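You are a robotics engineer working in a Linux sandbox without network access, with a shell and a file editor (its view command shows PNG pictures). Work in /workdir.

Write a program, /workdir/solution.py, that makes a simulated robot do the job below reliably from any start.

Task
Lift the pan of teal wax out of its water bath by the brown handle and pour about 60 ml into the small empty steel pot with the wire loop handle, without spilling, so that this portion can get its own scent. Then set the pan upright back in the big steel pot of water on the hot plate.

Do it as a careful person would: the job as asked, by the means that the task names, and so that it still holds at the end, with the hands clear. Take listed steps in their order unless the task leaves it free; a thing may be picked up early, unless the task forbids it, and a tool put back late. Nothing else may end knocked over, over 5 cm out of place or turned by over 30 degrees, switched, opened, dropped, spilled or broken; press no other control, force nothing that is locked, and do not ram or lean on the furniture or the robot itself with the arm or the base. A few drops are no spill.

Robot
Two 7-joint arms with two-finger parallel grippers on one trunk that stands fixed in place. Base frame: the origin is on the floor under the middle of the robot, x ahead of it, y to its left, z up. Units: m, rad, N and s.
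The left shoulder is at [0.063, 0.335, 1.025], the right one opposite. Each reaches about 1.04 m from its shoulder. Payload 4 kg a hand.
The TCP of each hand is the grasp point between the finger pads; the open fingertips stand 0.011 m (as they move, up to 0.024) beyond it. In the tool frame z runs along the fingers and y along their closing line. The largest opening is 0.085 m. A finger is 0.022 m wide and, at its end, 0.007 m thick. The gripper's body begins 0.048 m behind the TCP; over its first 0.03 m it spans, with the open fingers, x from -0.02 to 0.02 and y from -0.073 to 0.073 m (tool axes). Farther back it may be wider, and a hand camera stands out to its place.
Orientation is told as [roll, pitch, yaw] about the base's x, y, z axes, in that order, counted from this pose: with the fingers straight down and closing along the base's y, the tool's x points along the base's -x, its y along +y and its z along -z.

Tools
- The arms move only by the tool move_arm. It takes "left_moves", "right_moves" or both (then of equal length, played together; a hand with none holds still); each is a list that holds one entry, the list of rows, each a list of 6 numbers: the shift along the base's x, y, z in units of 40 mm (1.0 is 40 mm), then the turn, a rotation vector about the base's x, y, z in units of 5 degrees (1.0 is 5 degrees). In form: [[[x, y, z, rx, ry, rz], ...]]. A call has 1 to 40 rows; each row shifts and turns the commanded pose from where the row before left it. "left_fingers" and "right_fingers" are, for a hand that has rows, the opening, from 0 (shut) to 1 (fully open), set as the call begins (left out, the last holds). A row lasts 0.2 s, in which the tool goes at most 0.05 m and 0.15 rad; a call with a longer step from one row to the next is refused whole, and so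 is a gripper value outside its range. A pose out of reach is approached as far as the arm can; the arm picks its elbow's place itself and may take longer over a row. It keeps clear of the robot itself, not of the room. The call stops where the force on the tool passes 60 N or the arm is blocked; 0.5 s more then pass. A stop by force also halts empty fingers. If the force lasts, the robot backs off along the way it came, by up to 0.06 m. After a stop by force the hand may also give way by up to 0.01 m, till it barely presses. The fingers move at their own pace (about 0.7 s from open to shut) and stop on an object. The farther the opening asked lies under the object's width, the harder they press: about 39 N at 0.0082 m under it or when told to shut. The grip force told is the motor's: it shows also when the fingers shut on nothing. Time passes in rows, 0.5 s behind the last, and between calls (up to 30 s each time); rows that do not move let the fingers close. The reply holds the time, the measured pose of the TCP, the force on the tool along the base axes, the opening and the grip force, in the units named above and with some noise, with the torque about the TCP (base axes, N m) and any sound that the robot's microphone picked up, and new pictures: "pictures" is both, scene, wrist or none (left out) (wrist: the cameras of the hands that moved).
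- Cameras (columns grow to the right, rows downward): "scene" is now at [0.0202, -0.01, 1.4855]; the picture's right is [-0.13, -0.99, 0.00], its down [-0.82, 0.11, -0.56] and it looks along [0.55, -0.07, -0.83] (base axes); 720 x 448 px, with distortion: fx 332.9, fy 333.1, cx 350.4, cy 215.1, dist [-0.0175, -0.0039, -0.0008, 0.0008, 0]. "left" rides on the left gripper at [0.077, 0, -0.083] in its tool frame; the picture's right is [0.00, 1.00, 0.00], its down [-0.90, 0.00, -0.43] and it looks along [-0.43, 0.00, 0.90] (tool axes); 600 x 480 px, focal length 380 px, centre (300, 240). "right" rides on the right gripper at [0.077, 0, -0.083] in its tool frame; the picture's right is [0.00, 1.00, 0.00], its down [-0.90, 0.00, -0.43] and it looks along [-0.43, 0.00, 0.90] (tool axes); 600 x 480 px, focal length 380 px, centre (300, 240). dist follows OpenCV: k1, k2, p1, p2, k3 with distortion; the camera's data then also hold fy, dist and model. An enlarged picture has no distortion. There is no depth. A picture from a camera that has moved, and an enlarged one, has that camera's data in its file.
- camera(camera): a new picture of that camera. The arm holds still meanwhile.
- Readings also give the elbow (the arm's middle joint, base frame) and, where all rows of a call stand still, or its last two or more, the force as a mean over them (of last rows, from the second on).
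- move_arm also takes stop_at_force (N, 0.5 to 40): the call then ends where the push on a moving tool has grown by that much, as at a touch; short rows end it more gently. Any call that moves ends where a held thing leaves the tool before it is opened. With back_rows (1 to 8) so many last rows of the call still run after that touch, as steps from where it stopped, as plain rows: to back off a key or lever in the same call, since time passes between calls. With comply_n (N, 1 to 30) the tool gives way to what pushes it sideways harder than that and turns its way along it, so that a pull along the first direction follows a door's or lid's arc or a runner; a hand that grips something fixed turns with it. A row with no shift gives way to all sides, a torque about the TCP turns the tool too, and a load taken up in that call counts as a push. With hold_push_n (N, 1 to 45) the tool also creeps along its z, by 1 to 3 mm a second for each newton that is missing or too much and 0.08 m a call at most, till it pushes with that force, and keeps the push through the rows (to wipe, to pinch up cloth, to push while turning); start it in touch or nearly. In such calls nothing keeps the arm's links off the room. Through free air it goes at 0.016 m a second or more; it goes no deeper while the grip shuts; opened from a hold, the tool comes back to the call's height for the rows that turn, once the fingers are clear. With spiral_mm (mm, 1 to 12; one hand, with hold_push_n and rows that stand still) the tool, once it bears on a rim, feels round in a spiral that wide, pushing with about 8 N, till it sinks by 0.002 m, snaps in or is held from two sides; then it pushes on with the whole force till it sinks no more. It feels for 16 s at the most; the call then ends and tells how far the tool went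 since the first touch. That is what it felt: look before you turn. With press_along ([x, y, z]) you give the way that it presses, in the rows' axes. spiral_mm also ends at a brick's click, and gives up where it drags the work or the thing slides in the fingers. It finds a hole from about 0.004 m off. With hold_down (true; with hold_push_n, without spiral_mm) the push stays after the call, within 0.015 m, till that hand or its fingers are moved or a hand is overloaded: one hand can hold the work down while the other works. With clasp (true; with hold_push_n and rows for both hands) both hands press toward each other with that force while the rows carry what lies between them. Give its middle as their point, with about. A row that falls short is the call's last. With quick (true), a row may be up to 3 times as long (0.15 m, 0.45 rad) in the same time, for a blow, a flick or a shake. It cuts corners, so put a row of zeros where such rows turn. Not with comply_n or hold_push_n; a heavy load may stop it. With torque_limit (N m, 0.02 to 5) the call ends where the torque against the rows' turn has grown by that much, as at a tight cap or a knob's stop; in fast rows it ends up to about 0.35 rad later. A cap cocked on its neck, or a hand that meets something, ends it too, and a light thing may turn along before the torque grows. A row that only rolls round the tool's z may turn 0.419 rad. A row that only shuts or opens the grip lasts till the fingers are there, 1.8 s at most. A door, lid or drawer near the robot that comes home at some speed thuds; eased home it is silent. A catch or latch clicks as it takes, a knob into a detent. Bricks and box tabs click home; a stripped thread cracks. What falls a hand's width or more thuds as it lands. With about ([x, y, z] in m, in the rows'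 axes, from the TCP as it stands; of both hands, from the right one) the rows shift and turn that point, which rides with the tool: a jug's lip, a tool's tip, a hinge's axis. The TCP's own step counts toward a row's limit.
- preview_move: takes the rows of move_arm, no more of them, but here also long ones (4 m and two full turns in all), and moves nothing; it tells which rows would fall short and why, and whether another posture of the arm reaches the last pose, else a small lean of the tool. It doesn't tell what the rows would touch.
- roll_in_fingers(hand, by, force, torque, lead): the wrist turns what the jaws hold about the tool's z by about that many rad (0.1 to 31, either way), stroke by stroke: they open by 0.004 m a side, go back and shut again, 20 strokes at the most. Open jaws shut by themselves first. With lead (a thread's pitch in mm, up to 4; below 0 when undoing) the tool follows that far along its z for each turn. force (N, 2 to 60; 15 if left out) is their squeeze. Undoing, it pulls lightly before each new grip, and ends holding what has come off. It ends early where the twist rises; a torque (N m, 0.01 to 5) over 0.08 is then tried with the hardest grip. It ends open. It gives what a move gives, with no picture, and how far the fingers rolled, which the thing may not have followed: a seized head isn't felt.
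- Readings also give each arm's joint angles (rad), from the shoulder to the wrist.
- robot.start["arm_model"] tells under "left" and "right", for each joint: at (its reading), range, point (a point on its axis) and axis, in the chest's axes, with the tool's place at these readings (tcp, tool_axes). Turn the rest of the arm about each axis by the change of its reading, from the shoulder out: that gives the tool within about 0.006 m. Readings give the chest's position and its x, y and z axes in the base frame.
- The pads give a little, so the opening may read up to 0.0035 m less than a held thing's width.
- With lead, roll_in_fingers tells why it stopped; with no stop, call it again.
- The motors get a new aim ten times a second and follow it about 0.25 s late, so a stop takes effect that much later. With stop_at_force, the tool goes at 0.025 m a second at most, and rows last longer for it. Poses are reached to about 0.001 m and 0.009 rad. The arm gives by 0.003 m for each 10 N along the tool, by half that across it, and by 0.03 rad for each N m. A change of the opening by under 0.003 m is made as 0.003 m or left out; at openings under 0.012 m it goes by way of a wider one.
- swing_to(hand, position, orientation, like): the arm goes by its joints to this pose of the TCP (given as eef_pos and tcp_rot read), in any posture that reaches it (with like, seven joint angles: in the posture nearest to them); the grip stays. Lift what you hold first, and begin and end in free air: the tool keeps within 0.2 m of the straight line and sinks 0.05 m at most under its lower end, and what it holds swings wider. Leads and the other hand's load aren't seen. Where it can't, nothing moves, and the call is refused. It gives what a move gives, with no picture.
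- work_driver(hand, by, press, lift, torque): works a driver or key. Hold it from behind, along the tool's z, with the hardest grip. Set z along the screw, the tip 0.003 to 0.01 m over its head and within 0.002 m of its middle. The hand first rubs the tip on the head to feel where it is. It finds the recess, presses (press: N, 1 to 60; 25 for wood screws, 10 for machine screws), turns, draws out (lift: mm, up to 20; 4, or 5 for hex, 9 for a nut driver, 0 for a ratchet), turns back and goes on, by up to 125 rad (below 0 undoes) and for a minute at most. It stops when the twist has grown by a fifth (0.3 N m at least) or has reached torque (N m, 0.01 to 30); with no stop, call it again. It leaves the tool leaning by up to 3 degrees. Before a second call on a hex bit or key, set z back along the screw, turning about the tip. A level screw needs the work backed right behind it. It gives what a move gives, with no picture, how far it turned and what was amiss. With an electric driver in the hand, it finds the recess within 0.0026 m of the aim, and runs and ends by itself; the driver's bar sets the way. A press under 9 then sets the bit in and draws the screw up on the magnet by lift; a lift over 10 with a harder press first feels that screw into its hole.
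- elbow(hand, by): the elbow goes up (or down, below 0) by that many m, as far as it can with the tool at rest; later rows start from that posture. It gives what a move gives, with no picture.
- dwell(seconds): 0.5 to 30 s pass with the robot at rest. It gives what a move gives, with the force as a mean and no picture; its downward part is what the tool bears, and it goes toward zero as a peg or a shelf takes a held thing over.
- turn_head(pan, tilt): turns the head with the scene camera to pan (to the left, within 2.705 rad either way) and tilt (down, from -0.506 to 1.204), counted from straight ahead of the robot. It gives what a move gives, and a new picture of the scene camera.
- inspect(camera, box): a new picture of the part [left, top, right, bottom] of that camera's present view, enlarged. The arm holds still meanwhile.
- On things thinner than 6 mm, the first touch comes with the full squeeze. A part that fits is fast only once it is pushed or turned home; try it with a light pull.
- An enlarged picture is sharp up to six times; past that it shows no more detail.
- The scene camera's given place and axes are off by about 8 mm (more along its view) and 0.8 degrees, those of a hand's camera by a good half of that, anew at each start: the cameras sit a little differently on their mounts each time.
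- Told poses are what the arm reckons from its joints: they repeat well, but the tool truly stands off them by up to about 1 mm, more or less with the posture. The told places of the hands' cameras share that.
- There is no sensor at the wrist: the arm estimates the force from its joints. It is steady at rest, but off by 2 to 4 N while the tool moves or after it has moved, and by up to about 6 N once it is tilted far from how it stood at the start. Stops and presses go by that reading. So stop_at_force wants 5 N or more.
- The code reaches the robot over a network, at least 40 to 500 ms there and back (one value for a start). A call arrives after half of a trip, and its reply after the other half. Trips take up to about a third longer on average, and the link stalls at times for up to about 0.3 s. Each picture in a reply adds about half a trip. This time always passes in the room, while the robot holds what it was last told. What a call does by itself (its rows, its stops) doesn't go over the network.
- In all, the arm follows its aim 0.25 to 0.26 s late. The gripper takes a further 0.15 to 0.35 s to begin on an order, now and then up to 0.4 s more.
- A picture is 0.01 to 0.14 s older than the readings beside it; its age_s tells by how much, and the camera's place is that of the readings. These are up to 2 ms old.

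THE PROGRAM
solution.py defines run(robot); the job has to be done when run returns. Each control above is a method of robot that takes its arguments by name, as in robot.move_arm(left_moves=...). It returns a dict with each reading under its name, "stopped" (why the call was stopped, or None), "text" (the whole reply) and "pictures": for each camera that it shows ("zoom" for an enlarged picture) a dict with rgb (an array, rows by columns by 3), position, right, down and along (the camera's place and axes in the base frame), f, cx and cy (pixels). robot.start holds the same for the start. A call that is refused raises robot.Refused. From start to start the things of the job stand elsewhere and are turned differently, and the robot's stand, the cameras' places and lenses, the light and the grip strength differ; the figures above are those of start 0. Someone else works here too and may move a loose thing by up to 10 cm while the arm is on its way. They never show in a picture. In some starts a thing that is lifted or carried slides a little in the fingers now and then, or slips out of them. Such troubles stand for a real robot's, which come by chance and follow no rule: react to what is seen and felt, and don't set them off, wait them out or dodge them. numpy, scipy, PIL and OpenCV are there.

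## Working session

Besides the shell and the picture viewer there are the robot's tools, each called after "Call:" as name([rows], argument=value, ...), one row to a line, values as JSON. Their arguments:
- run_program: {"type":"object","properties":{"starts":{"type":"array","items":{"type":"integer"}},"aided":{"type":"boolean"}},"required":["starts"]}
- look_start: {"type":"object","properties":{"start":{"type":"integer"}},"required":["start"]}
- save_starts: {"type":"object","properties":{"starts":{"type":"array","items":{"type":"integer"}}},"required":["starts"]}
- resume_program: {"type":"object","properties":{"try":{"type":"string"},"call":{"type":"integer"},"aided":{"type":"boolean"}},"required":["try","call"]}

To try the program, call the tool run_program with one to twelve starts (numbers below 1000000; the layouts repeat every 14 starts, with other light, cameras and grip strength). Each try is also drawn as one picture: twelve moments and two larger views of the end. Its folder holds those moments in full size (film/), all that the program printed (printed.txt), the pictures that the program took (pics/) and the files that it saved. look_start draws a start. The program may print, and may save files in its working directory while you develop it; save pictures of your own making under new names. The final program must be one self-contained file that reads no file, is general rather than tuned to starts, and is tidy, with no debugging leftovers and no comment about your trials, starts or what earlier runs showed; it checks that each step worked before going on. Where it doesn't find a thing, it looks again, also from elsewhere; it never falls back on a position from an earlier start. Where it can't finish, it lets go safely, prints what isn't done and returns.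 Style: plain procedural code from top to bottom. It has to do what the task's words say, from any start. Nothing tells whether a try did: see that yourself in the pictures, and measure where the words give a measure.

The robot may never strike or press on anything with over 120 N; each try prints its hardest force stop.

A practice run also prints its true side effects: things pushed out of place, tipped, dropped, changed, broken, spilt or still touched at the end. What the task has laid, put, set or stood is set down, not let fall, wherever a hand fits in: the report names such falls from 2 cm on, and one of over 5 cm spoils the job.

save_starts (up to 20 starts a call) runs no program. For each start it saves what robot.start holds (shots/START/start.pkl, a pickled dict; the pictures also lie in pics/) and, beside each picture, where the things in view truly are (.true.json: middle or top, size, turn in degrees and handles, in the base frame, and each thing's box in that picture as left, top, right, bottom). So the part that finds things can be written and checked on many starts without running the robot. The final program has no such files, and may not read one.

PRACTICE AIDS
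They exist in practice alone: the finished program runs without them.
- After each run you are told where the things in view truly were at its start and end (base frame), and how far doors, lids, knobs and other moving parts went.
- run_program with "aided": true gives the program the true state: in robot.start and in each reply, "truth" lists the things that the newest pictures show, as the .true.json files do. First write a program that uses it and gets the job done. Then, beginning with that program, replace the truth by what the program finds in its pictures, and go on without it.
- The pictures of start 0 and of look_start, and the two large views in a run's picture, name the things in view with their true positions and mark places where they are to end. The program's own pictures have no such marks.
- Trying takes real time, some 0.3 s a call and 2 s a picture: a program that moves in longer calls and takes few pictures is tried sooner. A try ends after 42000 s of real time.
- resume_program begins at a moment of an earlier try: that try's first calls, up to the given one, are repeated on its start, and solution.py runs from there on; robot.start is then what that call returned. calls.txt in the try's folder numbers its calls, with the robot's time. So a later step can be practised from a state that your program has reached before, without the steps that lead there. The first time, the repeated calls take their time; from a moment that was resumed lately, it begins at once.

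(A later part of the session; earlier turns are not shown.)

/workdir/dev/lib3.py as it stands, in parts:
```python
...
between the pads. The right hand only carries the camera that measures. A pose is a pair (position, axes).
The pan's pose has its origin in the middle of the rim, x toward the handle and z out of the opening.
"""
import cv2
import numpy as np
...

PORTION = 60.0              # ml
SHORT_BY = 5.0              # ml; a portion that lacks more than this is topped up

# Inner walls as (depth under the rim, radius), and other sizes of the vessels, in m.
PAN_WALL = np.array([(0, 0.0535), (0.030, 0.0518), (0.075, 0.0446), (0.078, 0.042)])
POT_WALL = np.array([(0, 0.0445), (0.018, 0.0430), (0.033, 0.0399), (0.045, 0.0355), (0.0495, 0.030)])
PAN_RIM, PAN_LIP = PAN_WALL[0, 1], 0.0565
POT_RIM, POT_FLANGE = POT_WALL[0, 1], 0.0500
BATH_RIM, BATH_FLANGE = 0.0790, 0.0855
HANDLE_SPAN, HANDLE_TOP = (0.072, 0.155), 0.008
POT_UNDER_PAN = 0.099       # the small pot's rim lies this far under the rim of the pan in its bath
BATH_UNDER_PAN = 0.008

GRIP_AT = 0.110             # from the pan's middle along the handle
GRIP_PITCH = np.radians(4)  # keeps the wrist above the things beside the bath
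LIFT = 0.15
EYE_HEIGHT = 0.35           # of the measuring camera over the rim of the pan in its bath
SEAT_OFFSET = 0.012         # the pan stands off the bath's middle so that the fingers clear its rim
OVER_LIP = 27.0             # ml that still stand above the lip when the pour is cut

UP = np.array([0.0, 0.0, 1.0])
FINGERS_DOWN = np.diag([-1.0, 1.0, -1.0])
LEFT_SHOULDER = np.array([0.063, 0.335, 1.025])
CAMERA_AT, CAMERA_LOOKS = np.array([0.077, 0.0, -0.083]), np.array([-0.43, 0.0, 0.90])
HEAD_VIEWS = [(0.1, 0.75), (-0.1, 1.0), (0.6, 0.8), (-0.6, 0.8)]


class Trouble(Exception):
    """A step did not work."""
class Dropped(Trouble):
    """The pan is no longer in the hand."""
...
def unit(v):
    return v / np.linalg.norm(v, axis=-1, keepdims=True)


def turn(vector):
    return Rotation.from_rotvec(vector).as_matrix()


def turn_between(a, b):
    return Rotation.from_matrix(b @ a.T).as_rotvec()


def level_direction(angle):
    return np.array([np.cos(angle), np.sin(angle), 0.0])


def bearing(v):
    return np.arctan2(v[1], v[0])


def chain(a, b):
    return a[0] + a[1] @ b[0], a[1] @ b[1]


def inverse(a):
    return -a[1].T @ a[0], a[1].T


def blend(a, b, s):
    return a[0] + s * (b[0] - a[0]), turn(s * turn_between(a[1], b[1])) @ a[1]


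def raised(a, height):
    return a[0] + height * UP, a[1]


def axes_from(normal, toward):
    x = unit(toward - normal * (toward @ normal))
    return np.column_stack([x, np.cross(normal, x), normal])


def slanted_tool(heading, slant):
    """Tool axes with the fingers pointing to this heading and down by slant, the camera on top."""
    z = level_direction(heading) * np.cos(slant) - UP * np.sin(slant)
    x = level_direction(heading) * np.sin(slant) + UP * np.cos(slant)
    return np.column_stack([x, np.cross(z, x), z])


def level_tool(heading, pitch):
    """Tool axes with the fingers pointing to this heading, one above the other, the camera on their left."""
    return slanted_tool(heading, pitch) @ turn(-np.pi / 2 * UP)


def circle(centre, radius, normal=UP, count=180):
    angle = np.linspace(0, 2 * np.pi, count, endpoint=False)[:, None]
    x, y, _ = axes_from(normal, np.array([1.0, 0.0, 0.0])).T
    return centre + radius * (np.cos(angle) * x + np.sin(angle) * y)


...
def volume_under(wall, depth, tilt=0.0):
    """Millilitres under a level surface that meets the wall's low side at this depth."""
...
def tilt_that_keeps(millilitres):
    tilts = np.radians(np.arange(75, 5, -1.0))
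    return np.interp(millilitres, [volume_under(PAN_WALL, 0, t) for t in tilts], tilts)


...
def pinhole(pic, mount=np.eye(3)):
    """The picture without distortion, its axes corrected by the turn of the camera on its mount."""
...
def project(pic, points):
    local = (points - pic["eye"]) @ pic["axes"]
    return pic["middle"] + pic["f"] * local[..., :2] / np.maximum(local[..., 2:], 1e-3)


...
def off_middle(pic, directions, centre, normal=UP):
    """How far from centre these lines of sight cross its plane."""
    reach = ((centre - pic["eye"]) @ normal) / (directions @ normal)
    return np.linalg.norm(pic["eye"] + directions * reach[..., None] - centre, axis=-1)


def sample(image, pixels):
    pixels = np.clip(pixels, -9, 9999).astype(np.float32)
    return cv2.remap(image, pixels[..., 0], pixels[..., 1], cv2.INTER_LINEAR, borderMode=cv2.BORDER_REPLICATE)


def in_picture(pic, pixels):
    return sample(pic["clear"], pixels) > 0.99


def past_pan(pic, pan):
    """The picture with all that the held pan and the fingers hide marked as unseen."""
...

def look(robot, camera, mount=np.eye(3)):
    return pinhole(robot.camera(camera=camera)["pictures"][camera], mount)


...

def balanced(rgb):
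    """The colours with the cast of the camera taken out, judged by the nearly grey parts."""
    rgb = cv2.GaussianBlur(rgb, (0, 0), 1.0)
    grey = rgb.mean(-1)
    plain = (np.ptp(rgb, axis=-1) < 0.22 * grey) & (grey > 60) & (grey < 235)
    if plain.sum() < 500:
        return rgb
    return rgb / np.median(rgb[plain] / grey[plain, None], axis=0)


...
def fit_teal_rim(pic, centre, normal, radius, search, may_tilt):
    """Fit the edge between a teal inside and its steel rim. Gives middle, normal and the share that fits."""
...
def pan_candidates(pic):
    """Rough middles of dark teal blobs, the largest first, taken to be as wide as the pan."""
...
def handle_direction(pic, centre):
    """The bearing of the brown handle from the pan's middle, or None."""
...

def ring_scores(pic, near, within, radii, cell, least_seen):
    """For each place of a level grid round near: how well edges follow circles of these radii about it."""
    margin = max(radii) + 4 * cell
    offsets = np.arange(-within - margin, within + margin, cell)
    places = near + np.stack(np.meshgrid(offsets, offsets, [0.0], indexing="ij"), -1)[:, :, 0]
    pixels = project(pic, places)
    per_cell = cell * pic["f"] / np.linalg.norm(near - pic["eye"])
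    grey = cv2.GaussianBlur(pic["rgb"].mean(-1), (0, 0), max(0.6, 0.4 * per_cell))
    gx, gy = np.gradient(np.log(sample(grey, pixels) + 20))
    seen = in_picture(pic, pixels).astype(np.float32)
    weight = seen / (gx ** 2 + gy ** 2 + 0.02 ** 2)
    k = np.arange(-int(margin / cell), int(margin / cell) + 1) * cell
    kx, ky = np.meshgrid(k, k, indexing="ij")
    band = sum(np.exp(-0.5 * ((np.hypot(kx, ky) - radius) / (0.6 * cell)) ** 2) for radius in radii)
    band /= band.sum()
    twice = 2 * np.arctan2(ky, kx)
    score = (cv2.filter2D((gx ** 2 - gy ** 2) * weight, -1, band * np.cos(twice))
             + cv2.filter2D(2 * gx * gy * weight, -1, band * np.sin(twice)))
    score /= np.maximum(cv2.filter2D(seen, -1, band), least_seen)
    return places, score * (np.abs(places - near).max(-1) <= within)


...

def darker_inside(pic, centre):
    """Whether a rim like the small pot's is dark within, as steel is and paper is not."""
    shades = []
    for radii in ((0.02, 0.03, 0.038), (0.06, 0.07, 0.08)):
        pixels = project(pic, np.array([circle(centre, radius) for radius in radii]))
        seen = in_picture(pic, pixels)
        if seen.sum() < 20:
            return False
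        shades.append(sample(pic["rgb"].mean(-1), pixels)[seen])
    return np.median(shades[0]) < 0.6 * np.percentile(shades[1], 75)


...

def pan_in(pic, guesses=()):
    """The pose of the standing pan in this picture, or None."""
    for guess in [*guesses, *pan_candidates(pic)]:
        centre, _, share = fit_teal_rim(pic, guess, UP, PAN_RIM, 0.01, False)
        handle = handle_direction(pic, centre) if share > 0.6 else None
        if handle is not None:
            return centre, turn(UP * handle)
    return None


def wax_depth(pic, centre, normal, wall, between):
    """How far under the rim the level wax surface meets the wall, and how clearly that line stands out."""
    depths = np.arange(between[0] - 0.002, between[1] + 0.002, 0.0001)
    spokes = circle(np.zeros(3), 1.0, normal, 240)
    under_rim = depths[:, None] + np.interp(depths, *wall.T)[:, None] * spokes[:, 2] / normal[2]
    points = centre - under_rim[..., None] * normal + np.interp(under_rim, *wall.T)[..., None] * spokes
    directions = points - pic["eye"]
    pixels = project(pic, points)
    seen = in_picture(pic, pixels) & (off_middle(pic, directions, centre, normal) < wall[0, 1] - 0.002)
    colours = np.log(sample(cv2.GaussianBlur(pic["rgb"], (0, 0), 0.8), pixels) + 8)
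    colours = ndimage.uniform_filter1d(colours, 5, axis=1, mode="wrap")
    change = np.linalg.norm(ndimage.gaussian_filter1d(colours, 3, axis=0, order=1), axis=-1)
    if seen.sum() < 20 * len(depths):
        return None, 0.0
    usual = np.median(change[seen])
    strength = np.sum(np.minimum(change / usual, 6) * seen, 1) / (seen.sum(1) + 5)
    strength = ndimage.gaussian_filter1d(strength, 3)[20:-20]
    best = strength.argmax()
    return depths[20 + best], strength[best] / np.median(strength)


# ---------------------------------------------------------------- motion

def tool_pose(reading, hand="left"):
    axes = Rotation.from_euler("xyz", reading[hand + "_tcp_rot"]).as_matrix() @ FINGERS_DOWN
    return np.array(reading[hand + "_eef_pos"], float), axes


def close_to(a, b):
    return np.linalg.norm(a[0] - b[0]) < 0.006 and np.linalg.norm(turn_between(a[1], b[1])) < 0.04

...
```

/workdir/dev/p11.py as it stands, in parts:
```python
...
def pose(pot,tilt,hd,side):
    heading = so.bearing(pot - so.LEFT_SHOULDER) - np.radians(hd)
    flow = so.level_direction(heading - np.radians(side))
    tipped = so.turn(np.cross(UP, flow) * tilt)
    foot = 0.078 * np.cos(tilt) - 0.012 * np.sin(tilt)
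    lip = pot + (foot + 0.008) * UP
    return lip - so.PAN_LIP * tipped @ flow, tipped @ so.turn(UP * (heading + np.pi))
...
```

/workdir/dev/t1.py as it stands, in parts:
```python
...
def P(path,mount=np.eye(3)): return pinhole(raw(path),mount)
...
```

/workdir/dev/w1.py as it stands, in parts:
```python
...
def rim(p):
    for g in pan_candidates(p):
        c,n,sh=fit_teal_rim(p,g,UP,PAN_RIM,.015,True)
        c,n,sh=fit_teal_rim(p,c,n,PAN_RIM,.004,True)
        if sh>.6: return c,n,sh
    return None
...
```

```bash
cd /workdir && python3 - <<'EOF'
s=open('dev/lib3.py').read()
head=s[:s.index("def darker_inside")]
head=head.replace('''PORTION = 60.0              # ml
SHORT_BY = 5.0              # ml; a portion that lacks more than this is topped up
''','''PORTION = 60.0              # ml
LEEWAY = 8.0                # ml; a portion that lacks more than this is topped up
''')
a=head.index("PAN_RIM, PAN_LIP ="); b=head.index("UP = np.array")
head=head[:a]+'''PAN_RIM, PAN_LIP = PAN_WALL[0, 1], 0.0565
POT_RINGS = (0.0445, 0.0500)
BATH_RINGS = (0.0750, 0.0780, 0.0825)
HANDLE_SPAN, HANDLE_TOP = (0.072, 0.155), 0.008
POT_UNDER_PAN = 0.099       # the small pot's rim lies this far under the rim of the pan in its bath
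BATH_UNDER_PAN = 0.008

GRIP_AT = 0.110             # from the pan's middle along the handle
GRIP_PITCH = np.radians(4)  # keeps the wrist above the things beside the bath
LIFT = 0.15
EYE_HEIGHT = 0.35           # of the measuring camera over the rim of the pan in its bath
SEAT_OFFSET = 0.009         # the pan stands off the bath's middle so that the fingers clear its rim
RUN_UP = np.radians(8)      # a pour begins this far before the tilt at which the wax reaches the lip
OVER_LIP = 27.0             # ml that still stand above the lip when the pour of a whole portion is cut

'''+head[b:]
head=head.replace('''HEAD_VIEWS = [(0.1, 0.75), (-0.1, 1.0), (0.6, 0.8), (-0.6, 0.8)]
''','''HEAD_VIEWS = [(0.1, 0.75), (-0.1, 1.0), (0.6, 0.8), (-0.6, 0.8)]
HAND_VIEWS = [(0.45, -0.1, 1.0), (0.8, -0.1, 1.0), (0.8, 0.25, 1.0)]
''')
head=head.replace('''The pan's pose has its origin in the middle of the rim, x toward the handle and z out of the opening.
''','''The pan's pose has its origin in the middle of the rim, x toward the handle and z out of the opening.
The dict job holds the latest readings and what has been found out so far.
''')
a=head.index("def look(robot"); b=head.index("def balanced")
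head=head[:a]+'''def look(robot, job):
    """A new picture of the right camera, with what the held pan hides marked as unseen."""
    job["view"] = pinhole(robot.camera(camera="right")["pictures"]["right"], job["mount"])
    return job["view"] if job["grip"] is None else past_pan(job["view"], held_pan(job))


def look_closely(robot, job, points):
    """An enlarged picture of the part of the right camera's present view that holds these points."""
    size = np.array(job["view"]["rgb"].shape[1::-1])
    pixels = project(job["view"], points)
    low, high = pixels.min(0), pixels.max(0)
    half = size * np.clip(((high - low) / size).max(), 1 / 6, 1) / 2
    middle = np.clip((low + high) / 2, half, size - half)
    box = [int(round(v)) for v in np.r_[middle - half, middle + half]]
    return pinhole(robot.inspect(camera="right", box=box)["pictures"]["zoom"], job["mount"])


'''+head[b:]
a=head.index("def ring_scores")
head=head[:a]
rest='''def pan_in(pic, guesses=()):
    """The pose of the standing pan in this picture, or None."""
    for guess in [*guesses, *pan_candidates(pic)]:
        centre, _, share = fit_teal_rim(pic, guess, UP, PAN_RIM, 0.01, False)
        handle = handle_direction(pic, centre) if share > 0.6 else None
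        if handle is not None:
            return centre, turn(UP * handle)
    return None


def find_rings(pic, near, within, radii, cell, least_seen):
    """The few places level with near about which edges best follow circles of these radii, as (place, score)."""
    margin = max(radii) + 4 * cell
    offsets = np.arange(-within - margin, within + margin, cell)
    places = near + np.stack(np.meshgrid(offsets, offsets, [0.0], indexing="ij"), -1)[:, :, 0]
    pixels = project(pic, places)
    per_cell = cell * pic["f"] / np.linalg.norm(near - pic["eye"])
    grey = cv2.GaussianBlur(pic["rgb"].mean(-1), (0, 0), max(0.6, 0.4 * per_cell))
    gx, gy = np.gradient(np.log(sample(grey, pixels) + 20))
    seen = in_picture(pic, pixels).astype(np.float32)
    weight = seen / (gx ** 2 + gy ** 2 + 0.02 ** 2)
    k = np.arange(-int(margin / cell), int(margin / cell) + 1) * cell
    kx, ky = np.meshgrid(k, k, indexing="ij")
    band = sum(np.exp(-0.5 * ((np.hypot(kx, ky) - radius) / (0.6 * cell)) ** 2) for radius in radii)
    band /= band.sum()
    twice = 2 * np.arctan2(ky, kx)
    score = (cv2.filter2D((gx ** 2 - gy ** 2) * weight, -1, band * np.cos(twice))
             + cv2.filter2D(2 * gx * gy * weight, -1, band * np.sin(twice)))
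    score /= np.maximum(cv2.filter2D(seen, -1, band), least_seen)
    score *= np.abs(places - near).max(-1) <= within
    rings = []
    for _ in range(4):
        at = np.unravel_index(score.argmax(), score.shape)
        rings.append((places[at], score[at]))
        score = score * (np.linalg.norm(places - places[at], axis=-1) > 0.03)
    return rings


def darker_inside(pic, centre):
    """Whether a rim like the small pot's is dark within, as steel is and paper is not."""
    shades = []
    for radii in ((0.02, 0.03, 0.038), (0.06, 0.07, 0.08)):
        pixels = project(pic, np.array([circle(centre, radius) for radius in radii]))
        seen = in_picture(pic, pixels)
        if seen.sum() < 20:
            return False
        shades.append(sample(pic["rgb"].mean(-1), pixels)[seen])
    return np.median(shades[0]) < 0.6 * np.percentile(shades[1], 75)


def pot_in(pic, near, within, cell=0.002):
    """The middle of the small pot's rim in this picture, or None."""
    for centre, score in find_rings(pic, near, within, POT_RINGS, cell, 0.8):
        print("   ring", centre.round(4), round(float(score), 2), darker_inside(pic, centre))  #DBG
        if score > 0.5 and darker_inside(pic, centre):
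            return centre
    return None


def bath_in(pic, near, within):
    """The middle of the big pot's rim in this picture, or None."""
    centre, score = find_rings(pic, near, within, BATH_RINGS, 0.001, 0.5)[0]
    print("   bath", centre.round(4), round(float(score), 2))  #DBG
    return centre if score > 0.45 else None


def wax_depth(pic, centre, normal, wall, between):
    """How far under the rim the level wax meets the far wall, or None.

    It is the first edge on the way down the smooth steel; the stronger ones under it are reflections.
    """
    depths = np.arange(*between, 0.0001)
    x, y, _ = axes_from(normal, centre - pic["eye"]).T
    angles = np.linspace(-1, 1, 160)[:, None]
    spokes = np.cos(angles) * x + np.sin(angles) * y
    under_rim = depths[:, None] + np.interp(depths, *wall.T)[:, None] * spokes[:, 2] / normal[2]
    points = centre - under_rim[..., None] * normal + np.interp(under_rim, *wall.T)[..., None] * spokes
    pixels = project(pic, points)
    seen = in_picture(pic, pixels) & (off_middle(pic, points - pic["eye"], centre, normal) < wall[0, 1] - 0.002)
    colours = np.log(sample(cv2.GaussianBlur(pic["rgb"], (0, 0), 0.8), pixels) + 8)
    per_mm = 10 * ndimage.gaussian_filter(colours, (4, 2, 0), order=(1, 0, 0), mode="nearest")
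    change = np.array([np.median(row[ok]) if ok.sum() > 30 else 0.0
                       for row, ok in zip(np.linalg.norm(per_mm, axis=-1), seen)])
    change = ndimage.gaussian_filter1d(change, 2)
    peaks = (change == ndimage.maximum_filter1d(change, 15)) & (change > 0.08)
    peaks &= change > 0.45 * ndimage.maximum_filter1d(change, 61)
    return depths[peaks.argmax()] if peaks.any() else None


# ---------------------------------------------------------------- motion

def tool_pose(job, hand="left"):
    axes = Rotation.from_euler("xyz", job["reading"][hand + "_tcp_rot"]).as_matrix() @ FINGERS_DOWN
    return np.array(job["reading"][hand + "_eef_pos"], float), axes


def held_pan(job):
    return chain(tool_pose(job), job["grip"])


def close_to(a, b, distance=0.012, angle=0.08):
    return np.linalg.norm(a[0] - b[0]) < distance and np.linalg.norm(turn_between(a[1], b[1])) < angle


def row_count(a, b, step, spin):
    """Rows for an eased move from a to b whose longest row is about step m and spin rad."""
    most = max(np.linalg.norm(b[0] - a[0]) / step, np.linalg.norm(turn_between(a[1], b[1])) / spin)
    return max(3, int(np.ceil(most * np.pi / 2)))


def easing(count):
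    return 0.5 - 0.5 * np.cos(np.pi * np.arange(1, count + 1) / count)


def play(robot, job, hand, poses, **options):
    """Lead the tool through these poses, one a row. Tells whether it got to the last without a stop."""
    poses = [tool_pose(job, hand), *poses]
    rows = [np.r_[(b[0] - a[0]) / 0.04, turn_between(a[1], b[1]) / np.radians(5)].tolist()
            for a, b in zip(poses, poses[1:])]
    for first in range(0, len(rows), 40):
        job["reading"] = robot.move_arm(**{hand + "_moves": [rows[first:first + 40]]}, **options)
        if job["reading"]["stopped"]:
            print("   stopped", job["reading"]["stopped"])  #DBG
            return False
    return close_to(tool_pose(job, hand), poses[-1])


def reach(robot, job, hand, goal, step=0.045, **options):
    start = tool_pose(job, hand)
    poses = [blend(start, goal, s) for s in easing(row_count(start, goal, step, 0.14))]
    return play(robot, job, hand, poses, **options)


def move_hand(robot, job, hand, goal, step=0.045):
    if not reach(robot, job, hand, goal, step):
        raise Trouble(f"the {hand} hand did not get to its place")


def set_fingers(robot, job, opening):
    job["reading"] = robot.move_arm(left_moves=[[[0.0] * 6] * 6], left_fingers=opening)


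def lead_pan(robot, job, poses, **options):
    """Lead the held pan through these poses. job["grip"] is the pan's pose in the tool's frame."""
    arrived = play(robot, job, "left", [chain(pose, inverse(job["grip"])) for pose in poses], **options)
    r = job["reading"]  #DBG
    if abs(r["left_width"] - job["width"]) > 0.0004 or r["left_grip_force"] < 20: print("   LOOSE", r["t"], r["left_width"], r["left_grip_force"])  #DBG
    if job["reading"]["left_width"] > job["width"] + 0.001:
        set_fingers(robot, job, 0.0)
    if job["reading"]["left_width"] < 0.005:
        job["grip"] = None
        raise Dropped("the pan slipped out of the fingers")
    return arrived


def bring(robot, job, goal, step=0.03, **options):
    start, tool_goal = held_pan(job), chain(goal, inverse(job["grip"]))
    count = max(row_count(start, goal, step, 0.07), row_count(tool_pose(job), tool_goal, step, 0.07))
    return lead_pan(robot, job, [blend(start, goal, s) for s in easing(count)], **options)


def carry(robot, job, goal, step=0.03):
    if not bring(robot, job, goal, step):
        raise Trouble("the pan did not get to its place")


def carried(job, pose):
    """The pan upright at the height for carrying, over this pose."""
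    return np.r_[pose[0][:2], job["pan"][0][2] + LIFT], axes_from(UP, pose[1][:, 0])


def seat_pose(job):
    centre, axes = job["pan"]
    return np.r_[job["bath"][:2], centre[2]] + SEAT_OFFSET * axes[:, 0], axes


def grasp_pose(pan):
    return chain(pan, (np.array([GRIP_AT, 0, 0.009]), level_tool(np.pi, GRIP_PITCH)))


def drawn_back(tool):
    return chain(tool, (-0.08 * UP, np.eye(3)))


def pouring_pose(pot, tilt, lift=0.0):
    """The pan tilted with its lip over the pot's middle, its foot just above the level of the pot's rim.

    The fingers point to the right of the arm's reach, which keeps the wrist bent and the pan beside the pot;
    less so for a far pot. The lip lies a little to their right.
    """
    distance = np.linalg.norm((pot - LEFT_SHOULDER)[:2])
    heading = bearing(pot - LEFT_SHOULDER) - np.interp(distance, [0.76, 0.9, 1.0], np.radians([60, 32, 19]))
    flow = level_direction(heading - np.interp(distance, [0.9, 1.0], np.radians([15, 32])))
    tipped = turn(np.cross(UP, flow) * tilt)
    foot = 0.078 * np.cos(tilt) - 0.012 * np.sin(tilt)
    lip = pot + (foot + 0.008 + lift) * UP
    return lip - PAN_LIP * tipped @ flow, tipped @ turn(UP * (heading + np.pi))


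def park_hands(robot, job):
    """Both hands high and aside, the elbows up, so that the head sees the work."""
    for hand, place, axes, posture in (
            ("right", [0.42, -0.33, 1.28], slanted_tool(0.8, 0.7), [-0.4, -0.15, 0.2, 1.6, -0.8, 1.6, 1.4]),
            ("left", [0.45, 0.27, 1.24], level_tool(-0.96, 0.44), [-0.4, -0.05, 0.2, 1.9, -1.1, 1.5, 0.2])):
        angles = Rotation.from_matrix(axes @ FINGERS_DOWN).as_euler("xyz").tolist()
        job["reading"] = robot.swing_to(hand=hand, position=place, orientation=angles, like=posture)
        if not close_to(tool_pose(job, hand), (place, axes)):
            raise Trouble(f"the {hand} hand did not get out of the way")


def watch(robot, job, point, heading=55):
    """Aim the right camera at the point from above the carried pan, more steeply when the point is near."""
    axes = slanted_tool(np.radians(heading), np.interp(point[0], [0.45, 0.75], np.radians([35, 22])))
    along = axes @ CAMERA_LOOKS
    eye = point + along * (job["eye height"] - point[2]) / along[2]
    goal = eye - axes @ CAMERA_AT, axes
    if not close_to(tool_pose(job, "right"), goal):
        move_hand(robot, job, "right", goal)
    return look(robot, job)


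# ---------------------------------------------------------------- finding and measuring

def views_of_the_work(robot, job):
    for pan, tilt in HEAD_VIEWS:
        yield pinhole(robot.turn_head(pan=pan, tilt=tilt)["pictures"]["scene"])
    for point in HAND_VIEWS:
        yield watch(robot, job, np.array(point))


def search_pan(robot, job):
    """A rough pose of the standing pan."""
    for pic in views_of_the_work(robot, job):
        pan = pan_in(pic)
        if pan is not None:
            return pan
    raise Trouble("the pan of teal wax is not to be seen standing")


def search_pot(robot, job):
    """A rough place of the small pot."""
    for pic in views_of_the_work(robot, job):
        pot = pot_in(pic, np.array([0.75, 0.1, job["pan"][0][2] - POT_UNDER_PAN]), 0.45)
        if pot is not None:
            return pot
    raise Trouble("the small steel pot is not to be seen")


def locate_pan(robot, job):
    """Measure the standing pan with the right camera. Gives its pose and the normal of its rim."""
    rough = job["pan"]
    for _ in range(4):
        pan = pan_in(watch(robot, job, rough[0] + 0.07 * UP), [rough[0]])
        if pan is not None and np.linalg.norm(pan[0] - rough[0]) < 0.05:
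            pic = look_closely(robot, job, circle(pan[0], PAN_LIP + 0.008))
            centre, normal, share = fit_teal_rim(pic, pan[0], UP, PAN_RIM, 0.008, True)
            print("   standing", centre.round(4), normal.round(4), round(share, 2), round(np.degrees(bearing(pan[1][:, 0])), 1), wax_depth(pic, centre, normal, PAN_WALL, (0.027, 0.068)))  #DBG
            if share > 0.6 and np.linalg.norm(centre - pan[0]) < 0.008:
                return (centre, pan[1]), normal
        rough = pan or search_pan(robot, job)
    raise Trouble("the pan is not to be seen from close by")


def level_camera(robot, job):
    """The standing pan's rim is level, which tells how the right camera sits on its mount."""
    (centre, axes), normal = locate_pan(robot, job)
    if normal[2] < np.cos(0.06):
        raise Trouble("the pan does not stand upright")
    view, error = job["view"], np.cross(normal, UP)
    job["mount"] = turn(view["axes"].T @ error)
    job["pan"] = view["eye"] + turn(error) @ (centre - view["eye"]), axes


def locate_pot(robot, job):
    """Aim the right camera at the small pot and take its place from there."""
    pot = np.r_[job["pot"][:2], job["pan"][0][2] - POT_UNDER_PAN]
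    for heading in (55, 55, 35, 70):
        seen = pot_in(watch(robot, job, pot + 0.08 * UP, heading), pot, 0.16)
        if seen is not None and np.linalg.norm(seen - pot) < 0.06:
            job["pot"] = seen
            return
        pot = search_pot(robot, job) if seen is None else seen
    raise Trouble("the small pot is not to be seen from close by")


def locate_bath(robot, job):
    """Aim the right camera at the big pot and take its place from there."""
    for heading in (55, 40, 70):
        view = watch(robot, job, job["bath"] + 0.08 * UP, heading)
        bath = bath_in(view, job["bath"], 0.13)
        if bath is not None:
            job["bath"] = bath
            return
    raise Trouble("the big pot is not to be seen")


def see_grip(robot, job):
    """Look how the pan sits in the fingers now. Gives the picture."""
    tool, pan = tool_pose(job), held_pan(job)
    for margin in (0.02, 0.09):
        pic = look_closely(robot, job, circle(pan[0], PAN_LIP + margin, pan[1][:, 2]))
        for guess in [pan[0], *pan_candidates(pic)]:
            centre, normal, share = fit_teal_rim(pic, guess, pan[1][:, 2], PAN_RIM, 0.015, True)
            if share > 0.6 and np.linalg.norm(centre - pan[0]) < 0.08:
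                job["grip"] = chain(inverse(tool), (centre, axes_from(normal, tool[0] - centre)))
                print("   grip", job["reading"]["t"], ((centre - pan[0]) * 1000).round(1), np.degrees(turn_between(pan[1], held_pan(job)[1])).round(1), round(share, 2), (job["grip"][0] * 1000).round(1))  #DBG
                return pic
    raise Trouble("the pan is not to be seen in the hand")


def measure_fill(robot, job):
    """Millilitres in the held pan, from two pictures that agree."""
    fills = []
    for _ in range(5):
        pic = see_grip(robot, job)
        centre, axes = held_pan(job)
        depth = wax_depth(pic, centre, axes[:, 2], PAN_WALL, (0.027, 0.068))
        print("      depth", depth, "el", round(np.degrees(np.arcsin(unit(pic["eye"] - centre)[2]))))  #DBG
        if depth is not None:
            fills.append(volume_under(PAN_WALL, depth))
        if len(fills) > 1 and abs(fills[-1] - fills[-2]) < 4:
            return np.mean(fills[-2:])
    raise Trouble("the level of the wax in the pan is not to be seen")


def measure_pot(robot, job):
    """Millilitres in the small pot, or None if their level is not to be seen."""
    pic = look_closely(robot, job, circle(job["pot"], POT_RINGS[1] + 0.012))
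    centre, _, share = fit_teal_rim(pic, job["pot"], UP, POT_RINGS[0], 0.006, False)
    depth = wax_depth(pic, centre, UP, POT_WALL, (0.018, 0.047)) if share > 0.5 else None
    print("   pot", centre.round(4), round(share, 2), depth)  #DBG
    return depth and volume_under(POT_WALL, depth)


# ---------------------------------------------------------------- the steps of the job

def let_go(robot, job):
    """Open the fingers in two steps, draw them off the handle and rise."""
    job["grip"] = None
    set_fingers(robot, job, 0.4)
    set_fingers(robot, job, 1.0)
    move_hand(robot, job, "left", drawn_back(tool_pose(job)), step=0.02)
    move_hand(robot, job, "left", raised(tool_pose(job), 0.08))


def close_on_handle(robot, job):
    """Come from behind along the handle and shut the fingers. Tells whether they have it."""
    pan = job["pan"]
    behind = drawn_back(grasp_pose(pan))
    move_hand(robot, job, "left", raised(behind, 0.08))
    move_hand(robot, job, "left", behind, step=0.03)
    again = pan_in(look(robot, job), [pan[0]])
    if again is None or not close_to(again, pan, 0.006, 0.04):
        move_hand(robot, job, "left", raised(behind, 0.08))
        return False
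    if reach(robot, job, "left", grasp_pose(pan), step=0.02, stop_at_force=10):
        expected = chain(inverse(tool_pose(job)), pan)
        set_fingers(robot, job, 0.0)
        job["width"] = job["reading"]["left_width"]
        print("   shut", job["width"], job["reading"]["left_grip_force"])  #DBG
        if 0.009 < job["width"] < 0.018:
            job["grip"] = expected
            see_grip(robot, job)
            if close_to(job["grip"], expected, 0.02, 0.2):
                return True
    let_go(robot, job)
    return False


def take_pan(robot, job):
    """Take the pan by its handle and lift it straight out of the bath."""
    for _ in range(4):
        job["pan"], _ = locate_pan(robot, job)
        job["bath"] = bath_in(job["view"], job["pan"][0] - BATH_UNDER_PAN * UP, 0.03)
        if job["bath"] is None:
            raise Trouble("the pan does not stand in its bath")
        if close_on_handle(robot, job):
            break
    else:
        raise Trouble("the handle could not be grasped")
    carry(robot, job, raised(seat_pose(job), 0.025), step=0.01)
    see_grip(robot, job)
    carry(robot, job, raised(seat_pose(job), LIFT))
    see_grip(robot, job)
    pic = see_grip(robot, job); c, a = held_pan(job); print("      lifted depth", wax_depth(pic, c, a[:, 2], PAN_WALL, (0.027, 0.068)))  #DBG


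def tip_pan(robot, job, fill, amount):
    """Pour this amount in one brisk go, since a slow pour runs down the pan's outside.

    Tells whether it did; it does not if the pot is no longer under the lip.
    """
    first = tilt_that_keeps(fill) - RUN_UP
    last = tilt_that_keeps(fill - amount - OVER_LIP * (amount / PORTION) ** 0.3)
    carry(robot, job, pouring_pose(job["pot"], first, lift=0.012))
    see_grip(robot, job)
    pic = past_pan(look_closely(robot, job, circle(job["pot"], 0.09)), held_pan(job))
    pot = pot_in(pic, job["pot"], 0.015, cell=0.001)
    if pot is None:
        return False
    print("   tilts", np.degrees([first, last]).round(2), "fill", round(fill, 1), "amount", round(amount, 1))  #DBG
    carry(robot, job, pouring_pose(pot, first))
    tilts = np.r_[first + (last - first) * easing(10), [last] * 7, last + (first - last) * easing(5), [first] * 10]
    lead_pan(robot, job, [pouring_pose(pot, tilt) for tilt in tilts])
    return True


def pour_portion(robot, job):
    """Pour until the portion is in the pot, judged by what the pan has lost and what the pot shows."""
    tipped = False
    for _ in range(6):
        locate_pot(robot, job)
        carry(robot, job, carried(job, pouring_pose(job["pot"], 0.5)))
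        fill = measure_fill(robot, job)
        job["poured"] = job.setdefault("first fill", fill) - fill
        if tipped:
            shown = measure_pot(robot, job)
            print("   RESULT lost", round(job["poured"], 1), "shown", shown and round(shown, 1))  #DBG
            look_closely(robot, job, circle(job["pot"], 0.15))  #DBG
            if shown is not None and abs(shown - job["poured"]) > 20:
                raise Trouble(f"the pan has lost {job['poured']:.0f} ml, but the pot shows {shown:.0f} ml")
        if job["poured"] > PORTION - LEEWAY:
            return
        tipped |= tip_pan(robot, job, fill, PORTION - job["poured"])
        see_grip(robot, job)
        carry(robot, job, carried(job, held_pan(job)))
    raise Trouble("the portion could not be poured")


def set_pan_back(robot, job):
    """Lower the pan into the bath until it stands, and let go."""
    for _ in range(3):
        carry(robot, job, carried(job, held_pan(job)))
        locate_bath(robot, job)
        carry(robot, job, raised(seat_pose(job), LIFT))
        see_grip(robot, job)
        bath = bath_in(look(robot, job), job["bath"], 0.01)
        if bath is None:
            continue
        centre, axes = seat_pose(job)
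        seat = centre, axes @ turn([0, -GRIP_PITCH, 0])
        carry(robot, job, raised(seat, 0.1))
        see_grip(robot, job)
        if bring(robot, job, raised(seat, 0.015), stop_at_force=10):
            see_grip(robot, job)
            bring(robot, job, raised(seat, -0.004), stop_at_force=6)
        print("   down", ((held_pan(job)[0] - centre) * 1000).round(1), job["reading"]["left_force"])  #DBG
        if held_pan(job)[0][2] < centre[2] + 0.01:
            let_go(robot, job)
            return
    raise Trouble("the pan could not be set back into the bath")


def check_result(robot, job):
    pan, normal = locate_pan(robot, job)
    bath = bath_in(job["view"], job["bath"], 0.13)
    if bath is None or np.linalg.norm(pan[0] - BATH_UNDER_PAN * UP - bath) > 0.028 or normal[2] < np.cos(0.1):
        raise Trouble("the pan does not stand upright in the bath")
    if job["poured"] < PORTION - LEEWAY:
        raise Trouble("the portion is short")


def run(robot):
    job = {"reading": robot.start, "mount": np.eye(3), "eye height": 1.4, "grip": None, "poured": 0.0}
    try:
        park_hands(robot, job)
        job["pan"] = search_pan(robot, job)
        job["pot"] = search_pot(robot, job)
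        job["eye height"] = job["pan"][0][2] + EYE_HEIGHT
        level_camera(robot, job)
        robot.turn_head(pan=0.35, tilt=0.75)  #DBG
        for _ in range(3):
            try:
                take_pan(robot, job)
                pour_portion(robot, job)
                set_pan_back(robot, job)
            except Dropped as trouble:
                print(f"Trouble: {trouble}.")
                let_go(robot, job)
            if job["poured"] > PORTION - LEEWAY:
                break
        check_result(robot, job)
        park_hands(robot, job)
        print(f"Poured about {job['poured']:.0f} ml; the pan is back in its bath.")
    except (Trouble, robot.Refused) as trouble:
        print(f"Not done: {trouble}. About {job['poured']:.0f} ml have been poured.")
        import traceback; traceback.print_exc()  #DBG
        if job["grip"] is not None:
            set_pan_back(robot, job)
'''
open('dev/main.py','w').write(head+rest)
EOF
cp dev/main.py solution.py && cd dev && python3 - <<'EOF'
from w1 import *
for nm in "014_start0/pics/008_zoom 014_start0/pics/022_zoom 014_start0/pics/027_zoom 014_start0/pics/046_zoom 014_start0/pics/058_zoom 014_start15/pics/008_zoom 014_start15/pics/017_zoom 009_start19/pics/014_zoom".split():
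    p=P(nm); c,n,sh=rim(p); print(nm,wax_depth(p,c,n,PAN_WALL,(.027,.068)))
for nm,g in (('014_start0/pics/038_zoom',[.805,.262,.932]),('007_start0/pics/045_zoom',[.805,.264,.934]),('007_start0/pics/046_zoom',[.805,.264,.934])):
    p=P(nm); c,_,sh=fit_teal_rim(p,np.array(g),UP,POT_RINGS[0],.008,False); print(nm,c,sh,wax_depth(p,c,UP,POT_WALL,(.018,.047)))
EOF
```

```text
014_start0/pics/008_zoom 0.038999999999999924
014_start0/pics/022_zoom 0.03919999999999993
014_start0/pics/027_zoom 0.03919999999999993
014_start0/pics/046_zoom 0.05119999999999986
014_start0/pics/058_zoom 0.050899999999999855
014_start15/pics/008_zoom 0.033799999999999955
014_start15/pics/017_zoom 0.03369999999999996
009_start19/pics/014_zoom 0.036799999999999944
014_start0/pics/038_zoom [0.7985 0.2629 0.9314] 0.8833333333333333 0.02789999999999994
007_start0/pics/045_zoom [0.8056 0.2659 0.9325] 0.9444444444444444 0.03249999999999991
007_start0/pics/046_zoom [0.8059 0.2656 0.9322] 0.9388888888888889 0.03199999999999992
```

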